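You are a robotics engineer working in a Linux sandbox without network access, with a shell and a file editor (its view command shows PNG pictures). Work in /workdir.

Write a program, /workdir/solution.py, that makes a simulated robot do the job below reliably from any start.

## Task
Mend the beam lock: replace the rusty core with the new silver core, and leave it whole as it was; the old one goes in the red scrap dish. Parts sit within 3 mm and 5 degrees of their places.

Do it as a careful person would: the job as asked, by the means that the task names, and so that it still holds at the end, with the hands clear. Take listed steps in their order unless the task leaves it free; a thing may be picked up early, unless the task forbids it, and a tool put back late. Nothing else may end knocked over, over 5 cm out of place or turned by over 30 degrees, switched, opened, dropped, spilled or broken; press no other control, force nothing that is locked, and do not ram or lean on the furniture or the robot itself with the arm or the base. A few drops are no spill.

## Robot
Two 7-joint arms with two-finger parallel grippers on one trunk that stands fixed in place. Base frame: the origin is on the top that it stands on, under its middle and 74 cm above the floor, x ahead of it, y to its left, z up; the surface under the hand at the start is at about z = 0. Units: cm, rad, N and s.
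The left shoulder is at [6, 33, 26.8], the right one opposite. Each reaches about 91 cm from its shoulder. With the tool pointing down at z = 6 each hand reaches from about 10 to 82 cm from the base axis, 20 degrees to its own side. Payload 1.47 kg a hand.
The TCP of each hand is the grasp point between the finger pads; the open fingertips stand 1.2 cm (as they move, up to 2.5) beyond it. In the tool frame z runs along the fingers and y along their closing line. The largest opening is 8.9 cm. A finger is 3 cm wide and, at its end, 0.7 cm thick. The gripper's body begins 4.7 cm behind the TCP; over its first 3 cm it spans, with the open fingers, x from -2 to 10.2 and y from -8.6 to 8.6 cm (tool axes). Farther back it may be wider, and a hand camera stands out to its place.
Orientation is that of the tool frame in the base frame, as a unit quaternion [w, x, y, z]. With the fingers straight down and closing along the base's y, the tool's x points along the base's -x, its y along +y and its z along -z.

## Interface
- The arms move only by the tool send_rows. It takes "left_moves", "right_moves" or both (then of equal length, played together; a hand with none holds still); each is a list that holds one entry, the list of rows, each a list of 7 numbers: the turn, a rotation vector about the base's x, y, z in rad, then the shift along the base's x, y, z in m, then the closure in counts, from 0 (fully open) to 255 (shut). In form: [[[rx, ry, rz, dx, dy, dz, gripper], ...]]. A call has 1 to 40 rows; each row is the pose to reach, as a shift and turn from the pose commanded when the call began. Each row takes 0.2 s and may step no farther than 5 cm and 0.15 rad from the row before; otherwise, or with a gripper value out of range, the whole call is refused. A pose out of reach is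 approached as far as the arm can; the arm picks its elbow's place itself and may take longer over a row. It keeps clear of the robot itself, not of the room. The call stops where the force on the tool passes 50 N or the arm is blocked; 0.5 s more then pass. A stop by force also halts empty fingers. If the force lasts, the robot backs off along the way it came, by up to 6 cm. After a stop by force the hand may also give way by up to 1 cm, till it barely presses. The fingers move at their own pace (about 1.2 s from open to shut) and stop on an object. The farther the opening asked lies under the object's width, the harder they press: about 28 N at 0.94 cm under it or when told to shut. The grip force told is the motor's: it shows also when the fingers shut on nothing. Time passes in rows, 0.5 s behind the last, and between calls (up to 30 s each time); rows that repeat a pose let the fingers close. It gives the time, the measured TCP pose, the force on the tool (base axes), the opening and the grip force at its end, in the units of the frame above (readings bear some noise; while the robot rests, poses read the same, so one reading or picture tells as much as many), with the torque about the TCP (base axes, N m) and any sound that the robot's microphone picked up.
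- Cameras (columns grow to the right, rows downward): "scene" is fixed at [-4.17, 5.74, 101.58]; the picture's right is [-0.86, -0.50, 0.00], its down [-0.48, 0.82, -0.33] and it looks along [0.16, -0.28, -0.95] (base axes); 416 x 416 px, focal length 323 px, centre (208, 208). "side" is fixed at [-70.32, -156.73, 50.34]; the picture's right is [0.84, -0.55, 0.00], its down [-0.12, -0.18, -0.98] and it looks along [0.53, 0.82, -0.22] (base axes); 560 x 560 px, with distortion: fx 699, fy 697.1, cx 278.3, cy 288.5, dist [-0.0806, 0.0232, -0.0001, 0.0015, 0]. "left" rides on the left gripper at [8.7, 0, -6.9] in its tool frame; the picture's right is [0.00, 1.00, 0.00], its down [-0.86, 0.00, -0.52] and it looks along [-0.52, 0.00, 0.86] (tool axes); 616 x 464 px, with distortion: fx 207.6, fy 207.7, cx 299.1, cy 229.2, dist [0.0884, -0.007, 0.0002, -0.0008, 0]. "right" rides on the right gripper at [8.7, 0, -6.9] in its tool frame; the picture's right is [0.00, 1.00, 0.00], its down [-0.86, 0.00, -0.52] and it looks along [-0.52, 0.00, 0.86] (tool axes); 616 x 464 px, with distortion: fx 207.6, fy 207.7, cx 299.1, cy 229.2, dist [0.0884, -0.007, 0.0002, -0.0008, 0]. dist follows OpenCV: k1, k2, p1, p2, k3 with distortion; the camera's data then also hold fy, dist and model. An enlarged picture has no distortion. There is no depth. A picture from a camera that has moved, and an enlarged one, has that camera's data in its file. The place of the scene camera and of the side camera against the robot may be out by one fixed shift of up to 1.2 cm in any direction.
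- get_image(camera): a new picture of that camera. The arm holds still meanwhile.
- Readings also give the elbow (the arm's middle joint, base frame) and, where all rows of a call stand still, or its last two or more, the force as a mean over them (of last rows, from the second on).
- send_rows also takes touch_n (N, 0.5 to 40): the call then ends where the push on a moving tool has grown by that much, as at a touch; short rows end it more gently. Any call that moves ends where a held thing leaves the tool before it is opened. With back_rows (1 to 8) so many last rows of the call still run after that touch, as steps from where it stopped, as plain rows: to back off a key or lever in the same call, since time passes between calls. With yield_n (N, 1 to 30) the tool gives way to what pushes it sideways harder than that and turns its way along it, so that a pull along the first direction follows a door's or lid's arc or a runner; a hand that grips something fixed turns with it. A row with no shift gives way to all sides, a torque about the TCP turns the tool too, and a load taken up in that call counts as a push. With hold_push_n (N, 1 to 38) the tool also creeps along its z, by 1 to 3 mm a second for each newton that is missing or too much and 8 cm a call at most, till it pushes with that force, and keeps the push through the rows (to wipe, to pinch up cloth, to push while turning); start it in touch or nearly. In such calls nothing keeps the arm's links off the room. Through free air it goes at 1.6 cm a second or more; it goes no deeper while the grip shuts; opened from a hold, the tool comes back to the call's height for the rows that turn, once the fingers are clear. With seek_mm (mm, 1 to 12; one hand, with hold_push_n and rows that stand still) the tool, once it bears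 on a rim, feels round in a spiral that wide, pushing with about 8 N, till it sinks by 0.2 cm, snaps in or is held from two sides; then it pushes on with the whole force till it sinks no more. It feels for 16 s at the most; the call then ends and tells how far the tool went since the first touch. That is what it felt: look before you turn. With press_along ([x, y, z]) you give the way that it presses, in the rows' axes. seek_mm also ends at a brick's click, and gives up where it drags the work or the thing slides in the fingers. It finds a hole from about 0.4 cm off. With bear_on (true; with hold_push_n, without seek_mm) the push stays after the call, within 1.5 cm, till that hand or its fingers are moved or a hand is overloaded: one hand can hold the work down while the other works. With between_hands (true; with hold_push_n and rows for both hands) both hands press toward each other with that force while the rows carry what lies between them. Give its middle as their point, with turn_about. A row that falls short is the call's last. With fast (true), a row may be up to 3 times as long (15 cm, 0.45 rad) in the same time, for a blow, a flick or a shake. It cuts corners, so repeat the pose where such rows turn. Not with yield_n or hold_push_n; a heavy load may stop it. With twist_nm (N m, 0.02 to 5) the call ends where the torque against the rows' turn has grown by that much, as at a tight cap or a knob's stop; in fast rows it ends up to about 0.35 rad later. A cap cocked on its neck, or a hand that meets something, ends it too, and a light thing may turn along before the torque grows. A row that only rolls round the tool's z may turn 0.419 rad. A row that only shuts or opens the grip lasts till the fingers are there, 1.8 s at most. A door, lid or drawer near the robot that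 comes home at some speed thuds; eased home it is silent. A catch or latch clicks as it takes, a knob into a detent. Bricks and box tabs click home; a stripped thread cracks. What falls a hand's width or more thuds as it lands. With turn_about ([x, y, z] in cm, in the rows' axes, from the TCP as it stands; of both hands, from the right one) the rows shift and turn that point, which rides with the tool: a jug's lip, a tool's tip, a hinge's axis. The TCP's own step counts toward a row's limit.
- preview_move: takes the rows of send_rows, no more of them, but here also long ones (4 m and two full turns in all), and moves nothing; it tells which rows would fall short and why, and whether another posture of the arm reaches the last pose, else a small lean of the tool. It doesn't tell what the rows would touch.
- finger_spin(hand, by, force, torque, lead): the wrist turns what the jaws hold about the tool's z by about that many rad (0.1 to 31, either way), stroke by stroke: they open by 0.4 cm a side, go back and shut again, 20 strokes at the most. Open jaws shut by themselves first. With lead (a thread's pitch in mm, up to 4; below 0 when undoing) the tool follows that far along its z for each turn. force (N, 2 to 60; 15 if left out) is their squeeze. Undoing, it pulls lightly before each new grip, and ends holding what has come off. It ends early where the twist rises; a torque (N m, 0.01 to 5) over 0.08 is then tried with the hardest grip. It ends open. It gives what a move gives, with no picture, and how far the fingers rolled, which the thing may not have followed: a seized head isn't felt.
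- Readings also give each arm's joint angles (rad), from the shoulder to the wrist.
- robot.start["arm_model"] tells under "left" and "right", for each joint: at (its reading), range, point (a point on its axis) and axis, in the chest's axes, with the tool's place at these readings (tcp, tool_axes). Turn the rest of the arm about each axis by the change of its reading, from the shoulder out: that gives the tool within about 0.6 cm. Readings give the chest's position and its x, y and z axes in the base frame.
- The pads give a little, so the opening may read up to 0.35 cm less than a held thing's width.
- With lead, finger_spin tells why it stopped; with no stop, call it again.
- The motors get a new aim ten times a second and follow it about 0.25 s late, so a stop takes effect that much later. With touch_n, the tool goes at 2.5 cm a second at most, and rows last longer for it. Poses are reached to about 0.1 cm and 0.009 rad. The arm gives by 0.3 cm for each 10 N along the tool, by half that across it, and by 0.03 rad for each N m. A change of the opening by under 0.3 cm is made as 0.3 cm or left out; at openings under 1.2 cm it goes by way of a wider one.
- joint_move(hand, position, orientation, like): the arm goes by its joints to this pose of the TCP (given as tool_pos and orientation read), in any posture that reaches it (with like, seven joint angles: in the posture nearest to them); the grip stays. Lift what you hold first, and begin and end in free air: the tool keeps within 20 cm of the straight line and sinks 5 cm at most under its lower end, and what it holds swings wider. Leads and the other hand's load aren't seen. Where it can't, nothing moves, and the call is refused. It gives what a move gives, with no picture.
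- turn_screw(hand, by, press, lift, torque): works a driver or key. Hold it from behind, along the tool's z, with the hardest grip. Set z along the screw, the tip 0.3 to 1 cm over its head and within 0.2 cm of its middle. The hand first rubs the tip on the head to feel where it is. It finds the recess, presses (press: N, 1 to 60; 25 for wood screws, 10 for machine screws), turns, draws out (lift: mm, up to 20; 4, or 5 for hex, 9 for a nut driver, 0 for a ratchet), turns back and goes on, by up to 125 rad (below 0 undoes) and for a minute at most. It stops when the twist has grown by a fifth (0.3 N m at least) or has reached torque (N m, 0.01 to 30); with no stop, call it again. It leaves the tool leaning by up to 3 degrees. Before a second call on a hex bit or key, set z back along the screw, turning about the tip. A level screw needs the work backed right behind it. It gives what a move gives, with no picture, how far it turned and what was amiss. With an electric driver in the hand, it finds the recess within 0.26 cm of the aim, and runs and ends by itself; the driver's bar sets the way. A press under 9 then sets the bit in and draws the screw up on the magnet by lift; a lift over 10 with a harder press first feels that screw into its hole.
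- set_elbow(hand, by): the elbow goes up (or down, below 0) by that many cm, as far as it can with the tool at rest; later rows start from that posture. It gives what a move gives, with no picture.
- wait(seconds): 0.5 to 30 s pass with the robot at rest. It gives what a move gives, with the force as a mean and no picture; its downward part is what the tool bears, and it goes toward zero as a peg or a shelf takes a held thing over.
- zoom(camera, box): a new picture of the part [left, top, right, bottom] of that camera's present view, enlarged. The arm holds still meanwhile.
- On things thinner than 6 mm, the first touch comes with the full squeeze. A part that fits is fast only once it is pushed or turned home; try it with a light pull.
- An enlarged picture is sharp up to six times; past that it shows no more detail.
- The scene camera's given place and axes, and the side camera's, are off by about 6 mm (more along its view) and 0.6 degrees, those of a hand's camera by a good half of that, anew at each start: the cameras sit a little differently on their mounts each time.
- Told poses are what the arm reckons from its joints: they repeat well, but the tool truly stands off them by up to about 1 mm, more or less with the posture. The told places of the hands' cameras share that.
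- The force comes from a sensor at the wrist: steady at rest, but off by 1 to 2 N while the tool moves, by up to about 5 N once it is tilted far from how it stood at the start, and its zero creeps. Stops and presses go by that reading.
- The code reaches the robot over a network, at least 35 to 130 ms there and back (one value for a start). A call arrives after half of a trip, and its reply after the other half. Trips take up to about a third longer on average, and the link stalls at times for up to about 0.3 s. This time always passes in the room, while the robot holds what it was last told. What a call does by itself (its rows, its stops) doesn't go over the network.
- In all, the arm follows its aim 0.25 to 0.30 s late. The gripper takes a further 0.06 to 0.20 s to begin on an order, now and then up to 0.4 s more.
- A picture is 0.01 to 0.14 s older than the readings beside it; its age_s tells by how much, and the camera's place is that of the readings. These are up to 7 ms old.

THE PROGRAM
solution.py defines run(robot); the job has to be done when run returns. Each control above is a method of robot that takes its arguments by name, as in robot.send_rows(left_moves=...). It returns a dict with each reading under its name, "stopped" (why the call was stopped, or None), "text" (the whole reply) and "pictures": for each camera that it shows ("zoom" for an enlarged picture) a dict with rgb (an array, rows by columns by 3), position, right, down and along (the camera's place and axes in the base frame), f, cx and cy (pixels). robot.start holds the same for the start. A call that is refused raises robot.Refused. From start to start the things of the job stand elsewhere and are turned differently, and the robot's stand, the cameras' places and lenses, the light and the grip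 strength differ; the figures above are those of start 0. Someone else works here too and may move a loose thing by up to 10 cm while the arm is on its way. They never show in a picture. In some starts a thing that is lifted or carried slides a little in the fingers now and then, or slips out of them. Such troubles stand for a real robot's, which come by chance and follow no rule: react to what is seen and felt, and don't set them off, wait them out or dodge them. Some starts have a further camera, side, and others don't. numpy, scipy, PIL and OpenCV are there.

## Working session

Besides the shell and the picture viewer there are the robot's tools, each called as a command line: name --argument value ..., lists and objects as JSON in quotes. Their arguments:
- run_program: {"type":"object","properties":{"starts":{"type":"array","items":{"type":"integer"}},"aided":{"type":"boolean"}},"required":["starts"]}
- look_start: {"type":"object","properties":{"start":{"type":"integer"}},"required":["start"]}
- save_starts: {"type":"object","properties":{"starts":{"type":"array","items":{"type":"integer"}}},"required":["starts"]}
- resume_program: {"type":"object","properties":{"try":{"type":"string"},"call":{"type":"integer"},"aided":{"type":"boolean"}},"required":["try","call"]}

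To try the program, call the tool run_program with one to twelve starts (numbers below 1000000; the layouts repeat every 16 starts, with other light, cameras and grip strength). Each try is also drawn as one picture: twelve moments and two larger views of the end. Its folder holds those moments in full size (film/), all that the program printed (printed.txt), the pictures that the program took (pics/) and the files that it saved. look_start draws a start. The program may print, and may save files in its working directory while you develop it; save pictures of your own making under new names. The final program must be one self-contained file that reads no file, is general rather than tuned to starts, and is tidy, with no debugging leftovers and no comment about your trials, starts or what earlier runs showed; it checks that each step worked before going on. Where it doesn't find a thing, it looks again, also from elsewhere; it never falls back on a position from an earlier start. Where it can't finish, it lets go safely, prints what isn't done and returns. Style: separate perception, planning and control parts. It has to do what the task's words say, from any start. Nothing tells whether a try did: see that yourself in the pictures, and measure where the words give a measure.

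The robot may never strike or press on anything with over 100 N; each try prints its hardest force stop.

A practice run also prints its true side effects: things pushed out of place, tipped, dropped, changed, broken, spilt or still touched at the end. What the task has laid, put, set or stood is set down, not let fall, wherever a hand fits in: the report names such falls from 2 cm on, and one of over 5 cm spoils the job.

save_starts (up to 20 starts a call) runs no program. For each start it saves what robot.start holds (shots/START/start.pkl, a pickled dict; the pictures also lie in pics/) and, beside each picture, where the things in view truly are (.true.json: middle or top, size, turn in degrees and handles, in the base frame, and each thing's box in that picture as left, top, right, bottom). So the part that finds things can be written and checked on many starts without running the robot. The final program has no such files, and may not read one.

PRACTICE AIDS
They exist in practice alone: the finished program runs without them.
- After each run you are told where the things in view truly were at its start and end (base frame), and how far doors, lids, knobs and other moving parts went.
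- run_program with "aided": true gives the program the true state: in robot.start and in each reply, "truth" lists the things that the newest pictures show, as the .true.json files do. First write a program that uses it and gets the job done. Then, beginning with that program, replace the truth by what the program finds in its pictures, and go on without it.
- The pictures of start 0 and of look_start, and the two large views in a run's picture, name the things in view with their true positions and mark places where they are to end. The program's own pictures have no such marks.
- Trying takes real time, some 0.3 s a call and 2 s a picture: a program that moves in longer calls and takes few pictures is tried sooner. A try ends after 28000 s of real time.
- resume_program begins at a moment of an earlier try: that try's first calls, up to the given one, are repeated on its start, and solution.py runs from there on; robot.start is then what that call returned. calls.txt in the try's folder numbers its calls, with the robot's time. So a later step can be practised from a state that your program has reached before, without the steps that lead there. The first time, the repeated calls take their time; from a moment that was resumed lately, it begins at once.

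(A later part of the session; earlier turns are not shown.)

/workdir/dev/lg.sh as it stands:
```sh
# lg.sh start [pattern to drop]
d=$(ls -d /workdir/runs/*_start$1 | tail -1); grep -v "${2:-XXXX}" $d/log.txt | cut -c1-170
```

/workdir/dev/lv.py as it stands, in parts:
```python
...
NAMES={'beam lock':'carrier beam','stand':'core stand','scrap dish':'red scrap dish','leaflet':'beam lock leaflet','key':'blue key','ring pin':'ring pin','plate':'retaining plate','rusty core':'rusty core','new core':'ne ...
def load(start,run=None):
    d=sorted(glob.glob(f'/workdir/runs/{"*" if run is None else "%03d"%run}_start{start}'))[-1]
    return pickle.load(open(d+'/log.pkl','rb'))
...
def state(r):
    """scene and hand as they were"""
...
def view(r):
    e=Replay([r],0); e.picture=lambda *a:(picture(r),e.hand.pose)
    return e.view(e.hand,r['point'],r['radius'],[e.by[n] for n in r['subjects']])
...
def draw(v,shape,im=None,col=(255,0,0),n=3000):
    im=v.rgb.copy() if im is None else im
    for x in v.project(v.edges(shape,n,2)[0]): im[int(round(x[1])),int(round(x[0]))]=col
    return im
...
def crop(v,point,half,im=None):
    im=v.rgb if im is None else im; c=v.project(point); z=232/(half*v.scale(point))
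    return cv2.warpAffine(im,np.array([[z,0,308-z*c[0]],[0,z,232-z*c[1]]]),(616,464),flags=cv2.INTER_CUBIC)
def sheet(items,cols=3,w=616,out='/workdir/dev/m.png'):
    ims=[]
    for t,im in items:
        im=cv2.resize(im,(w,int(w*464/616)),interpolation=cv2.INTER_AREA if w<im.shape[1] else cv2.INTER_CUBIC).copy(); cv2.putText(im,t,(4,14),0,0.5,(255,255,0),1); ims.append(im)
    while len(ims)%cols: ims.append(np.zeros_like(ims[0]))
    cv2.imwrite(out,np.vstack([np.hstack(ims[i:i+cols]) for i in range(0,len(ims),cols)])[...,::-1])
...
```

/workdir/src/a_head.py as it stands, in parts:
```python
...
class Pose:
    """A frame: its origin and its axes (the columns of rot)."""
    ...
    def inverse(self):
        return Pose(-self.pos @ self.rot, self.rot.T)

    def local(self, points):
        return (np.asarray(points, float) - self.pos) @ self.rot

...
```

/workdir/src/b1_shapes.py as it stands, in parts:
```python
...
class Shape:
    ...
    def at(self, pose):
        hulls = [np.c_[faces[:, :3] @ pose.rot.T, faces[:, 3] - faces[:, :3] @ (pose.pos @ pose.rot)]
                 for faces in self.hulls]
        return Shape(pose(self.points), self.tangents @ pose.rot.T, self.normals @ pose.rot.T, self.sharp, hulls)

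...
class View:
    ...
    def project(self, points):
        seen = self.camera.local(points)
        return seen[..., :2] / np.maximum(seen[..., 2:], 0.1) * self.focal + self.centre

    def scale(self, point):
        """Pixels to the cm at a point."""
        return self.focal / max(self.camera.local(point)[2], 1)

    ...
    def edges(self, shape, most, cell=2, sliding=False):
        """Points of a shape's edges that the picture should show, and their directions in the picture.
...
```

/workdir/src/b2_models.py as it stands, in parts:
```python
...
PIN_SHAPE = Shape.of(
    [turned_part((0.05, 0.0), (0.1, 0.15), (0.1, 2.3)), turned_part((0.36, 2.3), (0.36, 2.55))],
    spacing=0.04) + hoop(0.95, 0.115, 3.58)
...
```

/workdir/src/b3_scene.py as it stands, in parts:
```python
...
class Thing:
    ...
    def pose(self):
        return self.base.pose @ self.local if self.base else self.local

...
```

```bash
cd /workdir; cat dev/lv.py; cat dev/t9.py; cat dev/tune.py; ls runs | tail -20; sh dev/lg.sh 1 'discover\|glided\|locate\|touch' | tail -90
```

```text
import sys,time,pickle,glob; sys.path.insert(0,'/workdir/dev')
for f in('a_head','b1_shapes','b2_models','b3_scene','c_plan'): exec(open(f'/workdir/src/{f}.py').read())
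np.set_printoptions(precision=2,suppress=True,linewidth=170)
def log(*a): pass
def note(*a): pass
NAMES={'beam lock':'carrier beam','stand':'core stand','scrap dish':'red scrap dish','leaflet':'beam lock leaflet','key':'blue key','ring pin':'ring pin','plate':'retaining plate','rusty core':'rusty core','new core':'new silver core'}
def load(start,run=None):
    d=sorted(glob.glob(f'/workdir/runs/{"*" if run is None else "%03d"%run}_start{start}'))[-1]
    return pickle.load(open(d+'/log.pkl','rb'))
class H:
    def __init__(s,side,pose,opening,joints): s.side,s.pose,s.opening,s.joints,s.part=side,Pose(*pose),opening,joints,None
def state(r):
    """scene and hand as they were"""
    sc=Scene(); hands={k:H(k,*v) for k,v in r['hands'].items()}
    for h in hands.values(): h.other=hands[other_side(h.side)]
    by={t.name:t for t in sc.things}; by.update(hands)
    for t in sc.things:
        if t.name in r['scene']:
            p,b=r['scene'][t.name]; t.put(Pose(*p),by.get(b))
            if b in hands: hands[b].part=t
    return sc,hands[r['side']],by
def picture(r): return {'rgb':cv2.imdecode(r['png'],1),'f':r['f'],'cx':r['centre'][0],'cy':r['centre'][1]}
class Replay(Eyes):
    """Eyes that see only logged pictures (crops of them for closer views)."""
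    def __init__(s,L,i):
        s.r=L[i]; s.scene,s.hand,s.by=state(s.r); s.cam=Pose(*s.r['camera']); s.mounts={s.hand.side:s.hand.pose.inverse()@s.cam}
        s.pool=[r for r in L if r['side']==s.r['side'] and Pose(*r['camera']).gap(s.cam)[0]<0.03 and Pose(*r['camera']).gap(s.cam)[1]<0.003]; s.seen=[]
    def picture(s,hand,point,radius):
        seen=s.cam.local(point); want=min(308*seen[2]/radius,1246); best=None
        for r in s.pool:
            px=seen[:2]/seen[2]*r['f']+r['centre']; m=min(px.min(),*([616,464]-px))/r['f']*seen[2]
            k=(min(m/radius,0.4),-abs(np.log(r['f']/want)))
            if best is None or k>best[0]: best=(k,r,px)
        _,r,px=best; p=picture(r); z=want/r['f']
        if z>1.25:
            o=np.clip(px*z-[308,232],0,np.array([616,464])*(z-1))
            p=dict(rgb=cv2.warpAffine(p['rgb'],np.array([[z,0,-o[0]],[0,z,-o[1]]]),(616,464),flags=cv2.INTER_CUBIC),f=want,cx=p['cx']*z-o[0],cy=p['cy']*z-o[1])
        return p,hand.pose
def view(r):
    e=Replay([r],0); e.picture=lambda *a:(picture(r),e.hand.pose)
    return e.view(e.hand,r['point'],r['radius'],[e.by[n] for n in r['subjects']])
def lev(r,name,z=0):
    t=r['truth'][NAMES[name]]; return Pose.level(*t['centre'][:2],z,np.radians(t['yaw']))
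def draw(v,shape,im=None,col=(255,0,0),n=3000):
    im=v.rgb.copy() if im is None else im
    for x in v.project(v.edges(shape,n,2)[0]): im[int(round(x[1])),int(round(x[0]))]=col
    return im
def shape_of(n):
    sc=Scene(); t=next(t for t in sc.things if t.name==n['name'])
    return sum((p.shape.at(p.seat) for p in sc.things if p.name in n['fitted']),t.shape)
def crop(v,point,half,im=None):
    im=v.rgb if im is None else im; c=v.project(point); z=232/(half*v.scale(point))
    return cv2.warpAffine(im,np.array([[z,0,308-z*c[0]],[0,z,232-z*c[1]]]),(616,464),flags=cv2.INTER_CUBIC)
def sheet(items,cols=3,w=616,out='/workdir/dev/m.png'):
    ims=[]
    for t,im in items:
        im=cv2.resize(im,(w,int(w*464/616)),interpolation=cv2.INTER_AREA if w<im.shape[1] else cv2.INTER_CUBIC).copy(); cv2.putText(im,t,(4,14),0,0.5,(255,255,0),1); ims.append(im)
    while len(ims)%cols: ims.append(np.zeros_like(ims[0]))
    cv2.imwrite(out,np.vstack([np.hstack(ims[i:i+cols]) for i in range(0,len(ims),cols)])[...,::-1])
def pic(L,i,over=True):
    r=L[i]; v=view(r); ns=[n for n in r['notes'] if n['pose'] is not None]
    if not(ns and over): return str(i),v.rgb
    n=max(ns,key=lambda n:n['support'])
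    return f"{i} {n['tag']} {n['name']} {n['support']:.2f}",draw(v,shape_of(n).at(Pose(*n['pose'])))
if __name__=='__main__':
    items=[]
    for a in sys.argv[1:]:
        if a.endswith(':'): s=a[:-1]; L=load(s)
        else: t,im=pic(L,int(a.rstrip('n')),not a.endswith('n')); items.append((s+':'+t,im))
    sheet(items,min(3,len(items)) if len(items)!=4 else 2,616 if len(items)<5 else 520)
from lv import *
import lv
notes=[]
lv.note=lambda tag,hand,thing,view,pose,support: notes.append((view,pose,support))
def err(r,part,p):
    t=r['truth'][NAMES[part.name]]
    return f"{p([0,0,part.length/2])-t['centre']} yaw {(np.degrees(p.yaw)-t['yaw']+90)%180-90:.1f} tilt {np.degrees(np.arccos(min(1,p.rot[2,2]))):.1f}/{t['tilt']}"
items=[]; MODE=False
def redo(st,run,i):
    L=load(st,run); r=L[i]; n=r['notes'][0]; e=Replay([r],0); e.picture=lambda *a:(picture(r),e.hand.pose); part=e.by[n['name']]; notes.clear(); t0=time.time(); before=part.pose
    if n['tag']=='hold': e.measure_hold(e.hand,MODE)
    elif n['tag']=='offer': e.measure_offer(e.hand,part)
    else:
        sock=part.berth if part.base is e.scene.stand else part.home
        e.measure_seat(e.hand,part,sock,min(sock.seats,key=lambda seat: seat.gap(part.local)[1]))
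    v,p,s=notes[-1]; print(st,i,n['tag'],part.name,round(s,2),err(r,part,p),'prior',err(r,part,before),'tip',e.hand.pose.local(p.pos),round(time.time()-t0,1))
    items.append((f'{st}:{i}',draw(v,part.shape.at(p))))
if __name__=='__main__':
    for a in sys.argv[1:]:
        if '/' in a: run,st=map(int,a.split('/'))
        elif a=="h": MODE=True
        else: redo(st,run,int(a))
    sheet(items[-6:],3,520)
from lv import *
import re
def source(name):
    return re.search(r'^'+name+r' = (.*?)\n\n',open('/workdir/src/b2_models.py').read(),re.S|re.M).group(1)
def support(v,shape,sig):
    p,a=v.edges(shape,1500)
    if len(p)<8: return 0
    miss,clear=v.nearest_edges(v.project(p),a,sig*1.5); return (clear*np.exp(-.5*(miss/sig)**2)).mean()
def _old(v,shape,sig):
    p,t=v.edges(shape,1500)
    if len(p)<8: return 0
    miss,clear=v.nearest_edges(v.project(p),v.across(p,t),sig*1.5); return (clear*np.exp(-.5*(miss/sig)**2)).mean()
def tune(name,cases,deltas,sig=1.5,least=0.003):
    src=source(name); lits=[m for m in re.finditer(r'(?<![\w.])\d+\.\d+',src) if 'spacing' not in src[max(0,m.start()-9):m.start()]]
    sh=eval(src); base=np.mean([support(v,sh.at(p),sig) for v,p in cases]); print(name,'base',round(base,3))
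    for m in lits:
        x=float(m.group()); sc=[]
        for d in deltas:
            try: sh=eval(src[:m.start()]+repr(round(x+d,3))+src[m.end():]); sc.append(np.mean([support(v,sh.at(p),sig) for v,p in cases]))
            except Exception: sc.append(0)
        k=np.argmax(sc)
        if sc[k]>base+least: print('  ',src[max(0,m.start()-22):m.start()].replace('\n',' ')+'['+m.group()+']'+src[m.end():m.end()+8].replace('\n',' '),'->',round(x+deltas[k],3),'+%.3f'%(sc[k]-base))
019_start161
019_start162
019_start163
019_start164
019_start165
019_start166
019_start167
020_start168
020_start169
020_start170
020_start171
020_start172
020_start173
020_start174
020_start175
021_start2
022_start3
022_start6
023_start1
023_start3
   [34] seat l ring pin 0.62 err [-0.01 -0.03  0.01] yaw -0.4 tilt 5.3/5
take the plate off
   worth -1.0 0.84
   by joints left None [ 1.58  0.4  -2.34  2.64 -2.75 -0.83 -2.62] [ 2.39  0.9  -2.13  2.62 -2.36 -1.23 -0.39] 0.84
   closing [-0.   -0.02 -0.03] None
  pulled plate left [-0.1 -0.4 -1.5] pop
  bare 0.02 36
  set down plate [ 0.   -0.03  0.25]
put the rusty core in the scrap dish
   worth -1.0 0.8
   worth -1.0 0.8
   by joints right None [ 2.3   0.38 -2.34  1.75  0.04  1.55 -2.79] [ 1.72  1.03 -1.07  1.07 -2.28 -1.46 -2.21] 0.8
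   closing [-0.    0.03  0.02] None
  pulled rusty core right [ 0.5  1.2 -0.8] pop
  set down rusty core [ 0.01 -0.01  0.02]
fit the new core
  pick left [0.17 1.96 0.19] -1.0 1.2 Hold.END
   closing [ 0.01 -0.03 -0.01] None
   by joints left new core [ 1.79  0.39 -2.5   2.81  0.37  0.68 -1.26] [ 1.44 -0.78 -0.67  2.8   0.03  0.46  2.35] 0.84
   refused it found no way there; nothing moved [ 1.36  0.07 -1.59  2.11 -0.05  0.72  0.78] [ 1.35 -0.37 -1.3   2.27  0.13  0.48  1.25]
   refused it found no way there; nothing moved [ 1.36  0.07 -1.59  2.11 -0.05  0.72  0.78] [ 1.46 -0.53 -1.06  2.22  0.25  0.63  1.78]
   [45] offer r new core 0.58 err [-0.01 -0.04  0.07] yaw 179.3 tilt 41.5/39
  both [ 0.5 -1.  -0.7] [-0.2 -0.2 -0.4]
   [46] hold r new core 0.66 err [-0.01 -0.15 -0.01] yaw 178.7 tilt 39.4/39
   by joints right new core [ 2.43  1.32 -2.4   2.65  1.44  1.91  1.36] [ 2.06  0.32 -0.85  1.94  0.31  0.97  2.73] 0.83
   [48] hold r new core 0.66 err [-0.04 -0.1   0.13] yaw 179.2 tilt 0.3/0
   press [-0.9 -3.4  6.5] 0.94 snap
  insert new core [0. 0. 0.] 0.14 snap
   press [-0.7 -3.2  4.6] 0.84 snap
   [50] seat r new core 0.66 err [ 0.03 -0.09  0.23] yaw 179.4 tilt 1.2/0
  seated 0.24 0.02 snap
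fit the plate
   by joints left None [ 2.25  0.41 -2.31  1.75  0.07  1.55  2.35] [ 1.99  0.41 -0.98  2.17  0.48  0.79 -2.54] 0.84
   closing [ 0.04 -0.03 -0.01] None
  pulled plate left [ 0.2 -0.2 -0.6] 
   [53] hold l plate 0.83 err [ 0.04 -0.01 -0.02] yaw 0.5 tilt 0.5/1
   press [-2.3 -0.9  5.6] 0.96 
  insert plate [0. 0. 0.] 0.17 
   press [-1.1  0.4 18.8] 0.84 
   press [-0.7  1.1  6.2] 0.7 
   press [-1.   2.9 24.7] 0.52 snap
   [55] seat l plate 0.91 err [-0.05  0.    0.08] yaw 0.4 tilt 0.7/0
  seated 0.1 0.01 snap
fit the ring pin
   worth 0.51 0.84
   worth 0.51 0.84
   worth 0.42 0.84
   by joints left None [ 1.49 -1.15 -0.62  2.9  -0.56  1.35 -1.9 ] [ 1.03 -0.93 -1.07  2.75  2.26 -1.15  2.25] 0.84
   [57] seat l ring pin 0.62 err [-0.04 -0.02  0.02] yaw -0.2 tilt 5.4/5
   closing [-0.01 -0.04  0.02] None
  pulled ring pin left [-0.9  0.1  0. ] 
   [58] hold l ring pin 0.69 err [-0.09  0.21  0.03] yaw 0.1 tilt 5.3/4
   [60] hold l ring pin 0.72 err [-0.06  0.29 -0.08] yaw 0.2 tilt 0.5/1
   press [-1.3 -0.9  5.2] 3.05 
  insert ring pin [0. 0. 0.] 2.25 
   [61] hold l ring pin 0.74 err [-0.01  0.35  0.02] yaw 0.1 tilt 0.8/1
   press [-0.6  1.3  6. ] 3.1 
  insert ring pin [0. 0. 0.] 2.3 
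   press [-0.4  1.1  5.6] 3.1 
  insert ring pin [0.15 0.   0.  ] 2.3 
   press [-0.5  1.3  5.8] 3.11 
  insert ring pin [0.08 0.13 0.  ] 2.31 
   press [-0.2  0.7  5.4] 3.07 
  insert ring pin [-0.07  0.13  0.  ] 2.27 
   press [0.  0.7 5.6] 3.12 
  insert ring pin [-0.15  0.    0.  ] 2.32 
   press [-0.7  0.9  5.4] 3.09 
  insert ring pin [-0.08 -0.13  0.  ] 2.29 
   press [-1.   0.7  5.5] 3.1 
  insert ring pin [ 0.08 -0.13  0.  ] 2.3 
   press [-0.7  1.2  5.9] 3.09 
  insert ring pin [0.24 0.14 0.  ] 2.29 
   press [-0.4  0.8  5.3] 1.52 
  insert ring pin [0.   0.28 0.  ] 0.72 
   press [0.  0.6 5.6] 0.82 snap
   [63] seat l ring pin 0.71 err [-0.01 -0.    0.  ] yaw -0.2 tilt 0.1/0
  seated 0.05 0.01 snap
fit the key
   by joints left None [ 1.33 -0.26 -0.49  2.42  2.99 -0.95  2.42] [ 0.83 -1.03 -0.94  2.87  2.31 -1.2  -0.95] 0.8
   [65] seat l key 0.61 err [-0.04 -0.01  0.09] yaw 0.0 tilt 9.7/9
   closing [-0.03 -0.   -0.05] None
  pulled key left [ 0.9  0.9 -0.2] 
   [66] hold l key 0.61 err [-0.01 -0.17  0.04] yaw -1.0 tilt 8.6/6
   [68] hold l key 0.55 err [-0.02 -0.14  0.08] yaw -0.4 tilt 0.3/2
   press [-0.7  0.1  2.8] 0.87 snap
  insert key [0. 0. 0.] 0.07 snap
   press [-0.2 -0.1  0.3] 0.77 snap
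   [70] seat l key 0.64 err [0.05 0.09 0.21] yaw -0.2 tilt 0.9/3
  seated 0.2 0.02 snap
take the hands away
```

```bash
cd /workdir/dev; cat > z1.py <<'E'
from lv import *
items=[]
L=load(1,23)
for i in (58,60,61):
    r=L[i]; v=view(r); n=r['notes'][0]; p=Pose(*n['pose'])
    items.append((str(i),v.rgb)); 
for i in (58,60,61):
    r=L[i]; v=view(r); n=r['notes'][0]; p=Pose(*n['pose'])
    items.append((str(i),draw(v,PIN_SHAPE.at(p))))
    h=Pose(*r['hands'][r['side']][0]); print(h.local(p.pos), (h.inverse()@p).rot)
sheet(items,3,616)
E
python z1.py
```

```text
[0.04 0.02 5.37] [[ 1.   -0.   -0.09]
 [-0.   -1.    0.  ]
 [-0.09 -0.   -1.  ]]
[0.05 0.02 5.44] [[ 1.   -0.   -0.09]
 [-0.   -1.    0.  ]
 [-0.09 -0.   -1.  ]]
[-0.08  0.02  5.39] [[ 1.   -0.   -0.07]
 [-0.   -1.    0.  ]
 [-0.07 -0.   -1.  ]]
```

View /workdir/dev/m.png

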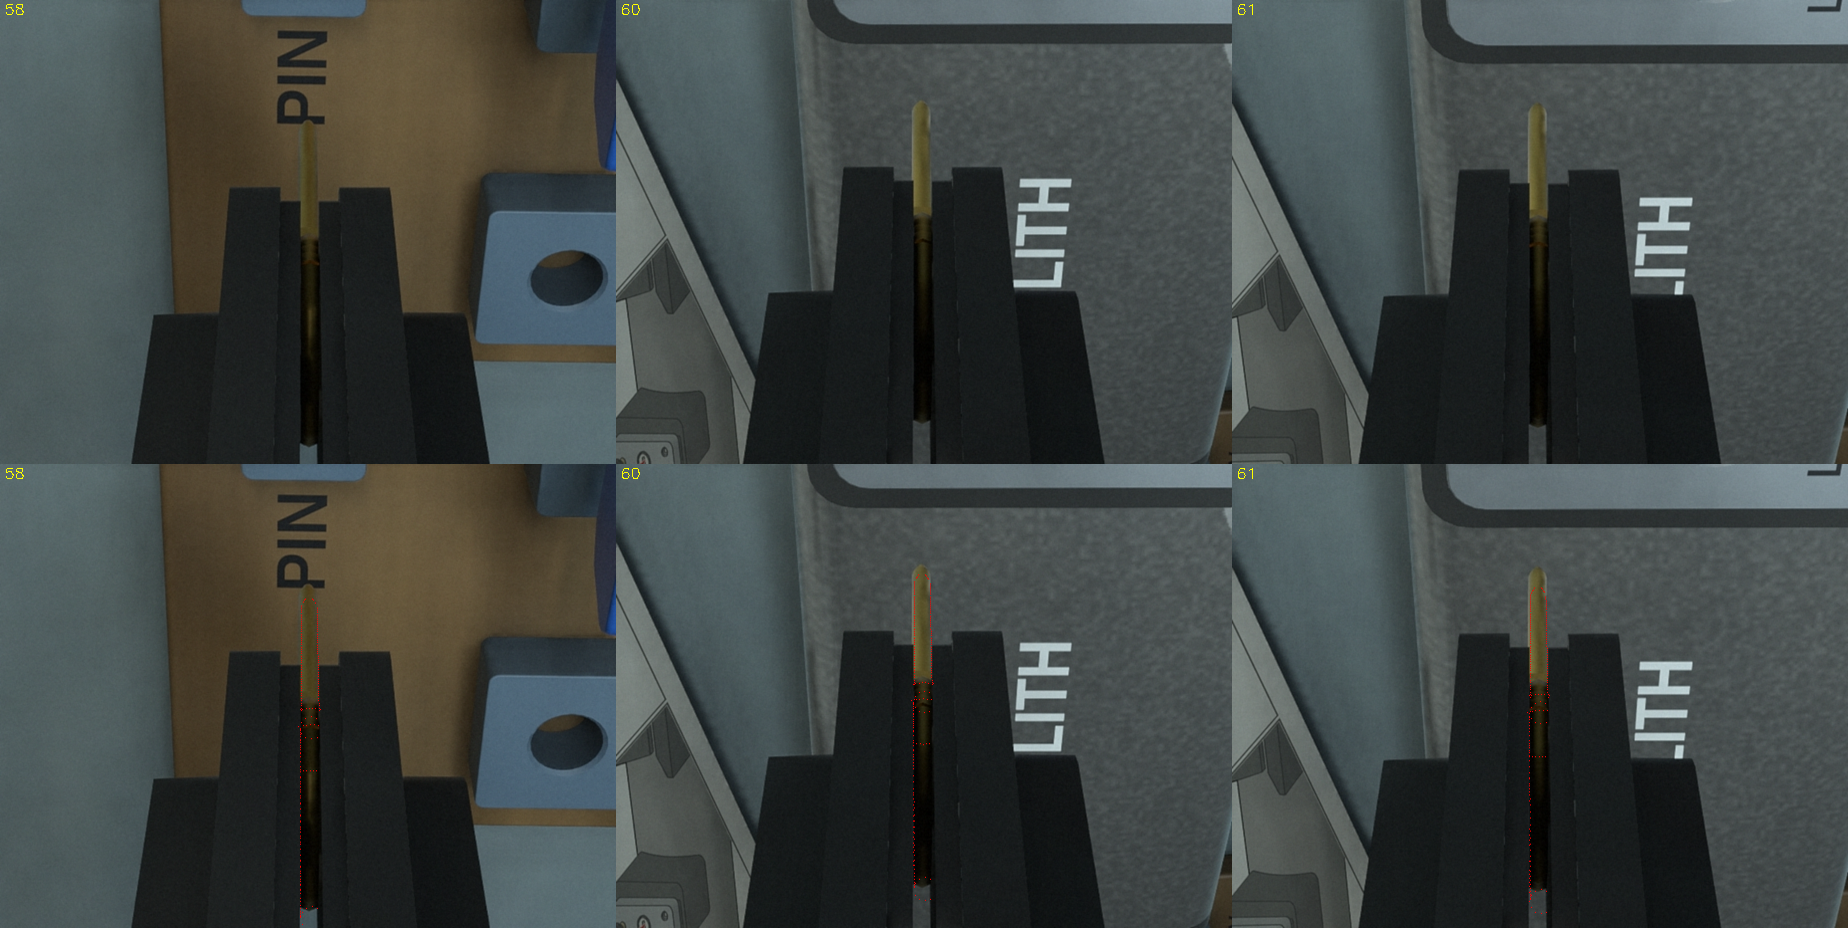

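```bash
cd /workdir/dev; ls ../runs/*/log.pkl | tr '\n' ' '; echo; grep -c 'hold' ../runs/*/log.txt | grep -v ':0'; python t9.py 23/1 h 58 61; python t9.py 23/1 60; grep 'hold' ../runs/023_start3/log.txt ../runs/022*/log.txt ../runs/021*/log.txt
```

```text
../runs/004_start0/log.pkl ../runs/005_start0/log.pkl ../runs/006_start0/log.pkl ../runs/007_start0/log.pkl ../runs/008_start0/log.pkl ../runs/009_start0/log.pkl ../runs/010_start0/log.pkl ../runs/011_start0/log.pkl ../runs/012_start0/log.pkl ../runs/013_start112/log.pkl ../runs/013_start128/log.pkl ../runs/013_start16/log.pkl ../runs/013_start32/log.pkl ../runs/013_start48/log.pkl ../runs/013_start64/log.pkl ../runs/013_start80/log.pkl ../runs/013_start96/log.pkl ../runs/016_start11/log.pkl ../runs/016_start13/log.pkl ../runs/016_start15/log.pkl ../runs/016_start6/log.pkl ../runs/017_start0/log.pkl ../runs/018_start0/log.pkl ../runs/019_start160/log.pkl ../runs/019_start161/log.pkl ../runs/019_start162/log.pkl ../runs/019_start163/log.pkl ../runs/019_start164/log.pkl ../runs/019_start165/log.pkl ../runs/019_start166/log.pkl ../runs/019_start167/log.pkl ../runs/020_start168/log.pkl ../runs/020_start169/log.pkl ../runs/020_start170/log.pkl ../runs/020_start171/log.pkl ../runs/020_start172/log.pkl ../runs/020_start173/log.pkl ../runs/020_start174/log.pkl ../runs/020_start175/log.pkl ../runs/021_start2/log.pkl ../runs/022_start3/log.pkl ../runs/022_start6/log.pkl ../runs/023_start1/log.pkl ../runs/023_start3/log.pkl 
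../runs/018_start0/log.txt:2
../runs/021_start2/log.txt:4
../runs/022_start3/log.txt:2
../runs/022_start6/log.txt:2
../runs/023_start1/log.txt:10
../runs/023_start3/log.txt:9
1 58 hold ring pin 0.69 [-0.09  0.21  0.03] yaw 0.1 tilt 5.3/4 prior [-0.06 -0.07  0.03] yaw -0.1 tilt 4.5/4 tip [0.04 0.02 5.37] 0.4
1 61 hold ring pin 0.74 [-0.01  0.35  0.02] yaw 0.1 tilt 0.8/1 prior [-0.02  0.27  0.01] yaw 0.2 tilt 0.4/1 tip [-0.08  0.02  5.39] 0.4
1 60 hold ring pin 0.72 [-0.06  0.29 -0.08] yaw 0.2 tilt 0.5/1 prior [-0.06  0.29 -0.  ] yaw 0.3 tilt 0.3/1 tip [0.05 0.02 5.44] 0.4
../runs/023_start3/log.txt:   [16] hold r key 0.57 err [ 0.   -0.03  0.05] yaw 0.7 tilt 0.6/0
../runs/023_start3/log.txt:   [21] hold l ring pin 0.69 err [0.02 0.08 0.13] yaw 0.1 tilt 0.8/0
../runs/023_start3/log.txt:   [35] hold l new core 0.66 err [0.   0.42 0.06] yaw 179.7 tilt 41.4/41
../runs/023_start3/log.txt:   [37] hold l new core 0.67 err [-0.24 -0.1   0.33] yaw 179.5 tilt 0.1/1
../runs/023_start3/log.txt:   [42] hold l plate 0.71 err [-0.07  0.01  0.08] yaw -0.2 tilt 0.1/0
../runs/023_start3/log.txt:   [47] hold l ring pin 0.65 err [ 0.    0.07 -0.03] yaw -0.3 tilt 3.4/4
../runs/023_start3/log.txt:   [49] hold l ring pin 0.72 err [ 0.02 -0.03 -0.04] yaw 0.4 tilt 0.2/1
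../runs/023_start3/log.txt:   [54] hold r key 0.6 err [-0.08 -0.02 -0.  ] yaw 0.2 tilt 0.9/0
../runs/023_start3/log.txt:   [56] hold r key 0.59 err [-0.    0.04  0.02] yaw 0.7 tilt 0.4/1
../runs/022_start3/log.txt:   [15] hold l key 0.77 err [ 0.04 -0.07 -0.03] yaw -0.6 tilt 2.8/0
../runs/022_start3/log.txt:   [27] hold l ring pin 0.67 err [-0.13  0.08  0.14] yaw 0.6 tilt 0.5/0
../runs/022_start6/log.txt:   [13] hold l key 0.68 err [-0.06  0.02  0.05] yaw -0.3 tilt 2.6/0
../runs/022_start6/log.txt:   [23] hold l ring pin 0.8 err [ 0.31  0.05 -0.13] yaw 0.3 tilt 10.1/0
../runs/021_start2/log.txt:   [14] hold l key 0.73 err [-0.02  0.09 -0.06] yaw 0.6 tilt 2.1/1
../runs/021_start2/log.txt:   [19] hold l ring pin 0.82 err [-0.   -0.24 -0.21] yaw -0.4 tilt 7.1/0
../runs/021_start2/log.txt:   [20] hold l ring pin 0.7 err [ 0.04 -0.22  0.04] yaw -0.7 tilt 3.7/7
../runs/021_start2/log.txt:   [34] hold l new core 0.66 err [0.16 0.09 0.16] yaw -0.9 tilt 2.7/2
```

```bash
cd /workdir/dev; cat > z1.py <<'E'
from lv import *
items=[]
for st,i in ((1,66),(1,68),(3,37),(1,48),(1,46),(3,35)):
    L=load(st,23)
    r=L[i]; v=view(r); n=r['notes'][0]; p=Pose(*n['pose'])
    sc,hand,by=state(r); part=by[n['name']]
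    im=draw(v,part.shape.at(p))
    items.append((f'{st}:{i}',crop(v,p([0,0,part.length*0.4]),2.0,im)))
    h=Pose(*r['hands'][r['side']][0]); print(h.local(p.pos), h.local(part.pose.pos),r['truth'][NAMES[n['name']]])
sheet(items,3,616)
E
python z1.py
```

```text
[-0.7  -0.01  5.46] [-0.52  0.    5.47] {'name': 'blue key', 'centre': [18.1, 43.3, 9.6], 'size': [2.4, 0.6, 5.3], 'yaw': -88.0, 'tilt': 6, 'foot_top_z': [6.9, 12.4]}
[-0.7   0.01  5.43] [-0.7  -0.01  5.46] {'name': 'blue key', 'centre': [20.5, 17.8, 15.6], 'size': [2.4, 0.6, 5.3], 'yaw': -95.0, 'tilt': 2, 'foot_top_z': [13.0, 18.3]}
[0.07 0.06 5.08] [0.08 0.08 5.05] {'name': 'new silver core', 'centre': [23.7, -13.7, 13.2], 'size': [1.9, 1.9, 3.2], 'yaw': 98.0, 'tilt': 1, 'foot_top_z': [11.6, 14.8]}
[0.16 0.   5.  ] [ 0.14 -0.02  5.02] {'name': 'new silver core', 'centre': [20.5, 17.8, 13.5], 'size': [1.9, 1.9, 3.2], 'yaw': 85.0, 'tilt': 0, 'foot_top_z': [11.9, 15.1]}
[ 0.14 -0.02  5.02] [ 0.01 -0.    5.04] {'name': 'new silver core', 'centre': [28.0, -2.5, 25.8], 'size': [1.9, 1.9, 3.2], 'yaw': 90.0, 'tilt': 39, 'foot_top_z': [23.9, 27.6]}
[0.08 0.08 5.05] [-0.    0.    5.04] {'name': 'new silver core', 'centre': [28.0, 2.5, 25.8], 'size': [1.9, 1.9, 3.2], 'yaw': -7.0, 'tilt': 41, 'foot_top_z': [23.9, 27.7]}
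```

View /workdir/dev/m.png

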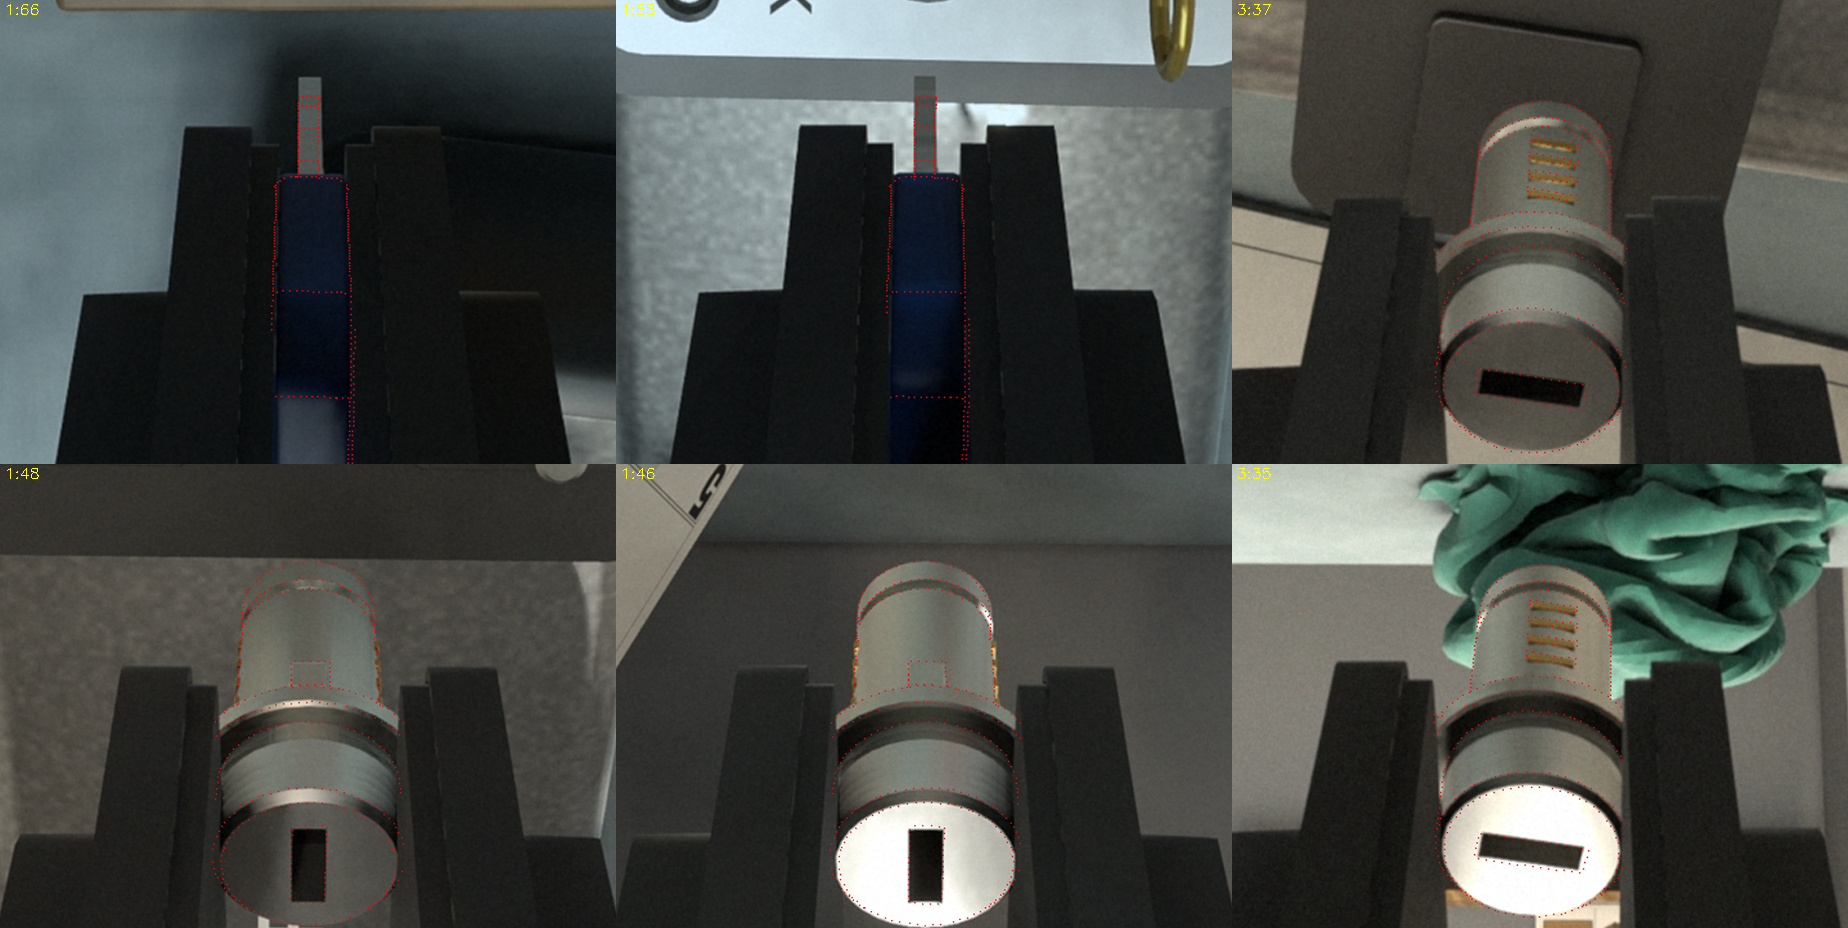

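```bash
cd /workdir/dev; grep -n 'core' ../runs/023_start3/log.txt ../runs/023_start1/log.txt | cut -c1-150; cat > z1.py <<'E'
from lv import *
items=[]
def best(r): return max((n for n in r['notes'] if n['pose'] is not None),key=lambda n:n['support'])
for st,i in ((1,50),(1,45),(1,44),(3,39),(3,34),(3,33)):
    L=load(st,23)
    r=L[i]; v=view(r); n=best(r); p=Pose(*n['pose'])
    sc,hand,by=state(r); part=by[n['name']]
    c=p([0,0,part.length*0.6]); z=232/(1.9*v.scale(c)); im=crop(v,c,1.9).copy()
    for x in (v.project(v.edges(part.shape.at(p),3000,2)[0])-v.project(c))*z+[308,232]:
        if 0<x[0]<615 and 0<x[1]<463: im[int(round(x[1])),int(round(x[0]))]=(255,0,0)
    items.append((f'{st}:{i} {n["tag"]}',im))
sheet(items,3,616)
E
python z1.py
```

```text
../runs/023_start3/log.txt:1:find the lock, the stand, the dish and the new core
../runs/023_start3/log.txt:22:   [13] discover 0.76 r new core 0.7 err [-0.14 -0.01 -0.03] yaw -178.4 tilt 80.9/81
../runs/023_start3/log.txt:23:   [13] discover 0.65 r new core 0.46 err [-0.18  0.12 -0.04] yaw -171.2 tilt 80.5/81
../runs/023_start3/log.txt:67:put the rusty core in the scrap dish
../runs/023_start3/log.txt:72:  pulled rusty core right [-0.6  1.5 -0.8] pop
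../runs/023_start3/log.txt:75:  set down rusty core [-0.01  0.04  0.03]
../runs/023_start3/log.txt:76:   [31] discover 0.66 r rusty core 0.35 err [-0.22 -0.75 -0.86] yaw 179.7 tilt 81.1/0
../runs/023_start3/log.txt:77:   [31] discover 0.66 r rusty core 0.37 err [-0.47 -0.95 -0.88] yaw 166.9 tilt 80.5/0
../runs/023_start3/log.txt:78:   [31] discover 0.65 r rusty core 0.36 err [-0.47 -1.25 -0.87] yaw -9.7 tilt 78.8/0
../runs/023_start3/log.txt:79:   [32] discover 0.98 r rusty core 0.72 err [ 0.03 -0.06 -0.05] yaw -36.4 tilt 0.1/0
../runs/023_start3/log.txt:80:fit the new core
../runs/023_start3/log.txt:82:   [33] locate r new core 0.63 err [-0.15  0.03  0.03] yaw -178.4 tilt 80.8/81
../runs/023_start3/log.txt:85:   by joints right new core [ 1.31  0.72 -0.06  1.43  0.04  1.   -2.04] [ 1.44 -0.78 -0.67  2.8   0.04  0.46  2.35] 0.84
../runs/023_start3/log.txt:87:   [34] offer l new core 0.67 err [-0.04  0.31  0.06] yaw 177.2 tilt 41.6/41
../runs/023_start3/log.txt:89:   [35] hold l new core 0.66 err [0.   0.42 0.06] yaw 179.7 tilt 41.4/41
../runs/023_start3/log.txt:90:   by joints left new core [ 2.58  0.36 -2.38  2.37 -2.06 -1.19 -1.92] [ 1.4   0.15 -0.2   2.04  0.03  0.94 -1.63] 0.84
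../runs/023_start3/log.txt:93:   [37] hold l new core 0.67 err [-0.24 -0.1   0.33] yaw 179.5 tilt 0.1/1
../runs/023_start3/log.txt:96:  insert new core [0. 0. 0.] 0.44 
../runs/023_start3/log.txt:99:   [39] seat l new core 0.72 err [-0.12 -0.02  0.23] yaw -178.8 tilt 1.5/0
../runs/023_start1/log.txt:1:find the lock, the stand, the dish and the new core
../runs/023_start1/log.txt:37:   [24] discover 0.67 l new core 0.72 err [-0.07 -0.15 -0.01] yaw -90.4 tilt 80.1/80
../runs/023_start1/log.txt:38:   [24] discover 0.61 l new core 0.37 err [-0.69 -0.09 -0.04] yaw 33.4 tilt 79.6/80
../runs/023_start1/log.txt:83:put the rusty core in the scrap dish
../runs/023_start1/log.txt:89:  pulled rusty core right [ 0.5  1.2 -0.8] pop
../runs/023_start1/log.txt:92:  set down rusty core [ 0.01 -0.01  0.02]
../runs/023_start1/log.txt:93:   [42] discover 0.65 r rusty core 0.33 err [-0.25  0.27 -0.78] yaw 89.6 tilt 82.5/0
../runs/023_start1/log.txt:94:   [42] discover 0.63 r rusty core 0.33 err [ 0.46  0.29 -0.78] yaw 68.3 tilt 78.7/0
../runs/023_start1/log.txt:95:   [42] discover 0.63 r rusty core 0.31 err [ 0.04  0.74 -0.77] yaw 158.7 tilt 80.5/0
../runs/023_start1/log.txt:96:   [43] discover 0.97 r rusty core 0.75 err [-0.07  0.02  0.03] yaw -162.9 tilt 0.1/0
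../runs/023_start1/log.txt:97:fit the new core
../runs/023_start1/log.txt:99:   [44] locate l new core 0.69 err [ 0.07 -0.03  0.07] yaw -89.8 tilt 80.2/80
../runs/023_start1/log.txt:102:   by joints left new core [ 1.79  0.39 -2.5   2.81  0.37  0.68 -1.26] [ 1.44 -0.78 -0.67  2.8   0.03  0.46  2.35] 0.84
../runs/023_start1/log.txt:106:   [45] offer r new core 0.58 err [-0.01 -0.04  0.07] yaw 179.3 tilt 41.5/39
../runs/023_start1/log.txt:108:   [46] hold r new core 0.66 err [-0.01 -0.15 -0.01] yaw 178.7 tilt 39.4/39
../runs/023_start1/log.txt:109:   by joints right new core [ 2.43  1.32 -2.4   2.65  1.44  1.91  1.36] [ 2.06  0.32 -0.85  1.94  0.31  0.97  2.73] 0.8
../runs/023_start1/log.txt:111:   [48] hold r new core 0.66 err [-0.04 -0.1   0.13] yaw 179.2 tilt 0.3/0
../runs/023_start1/log.txt:114:  insert new core [0. 0. 0.] 0.14 snap
../runs/023_start1/log.txt:117:   [50] seat r new core 0.66 err [ 0.03 -0.09  0.23] yaw 179.4 tilt 1.2/0
```

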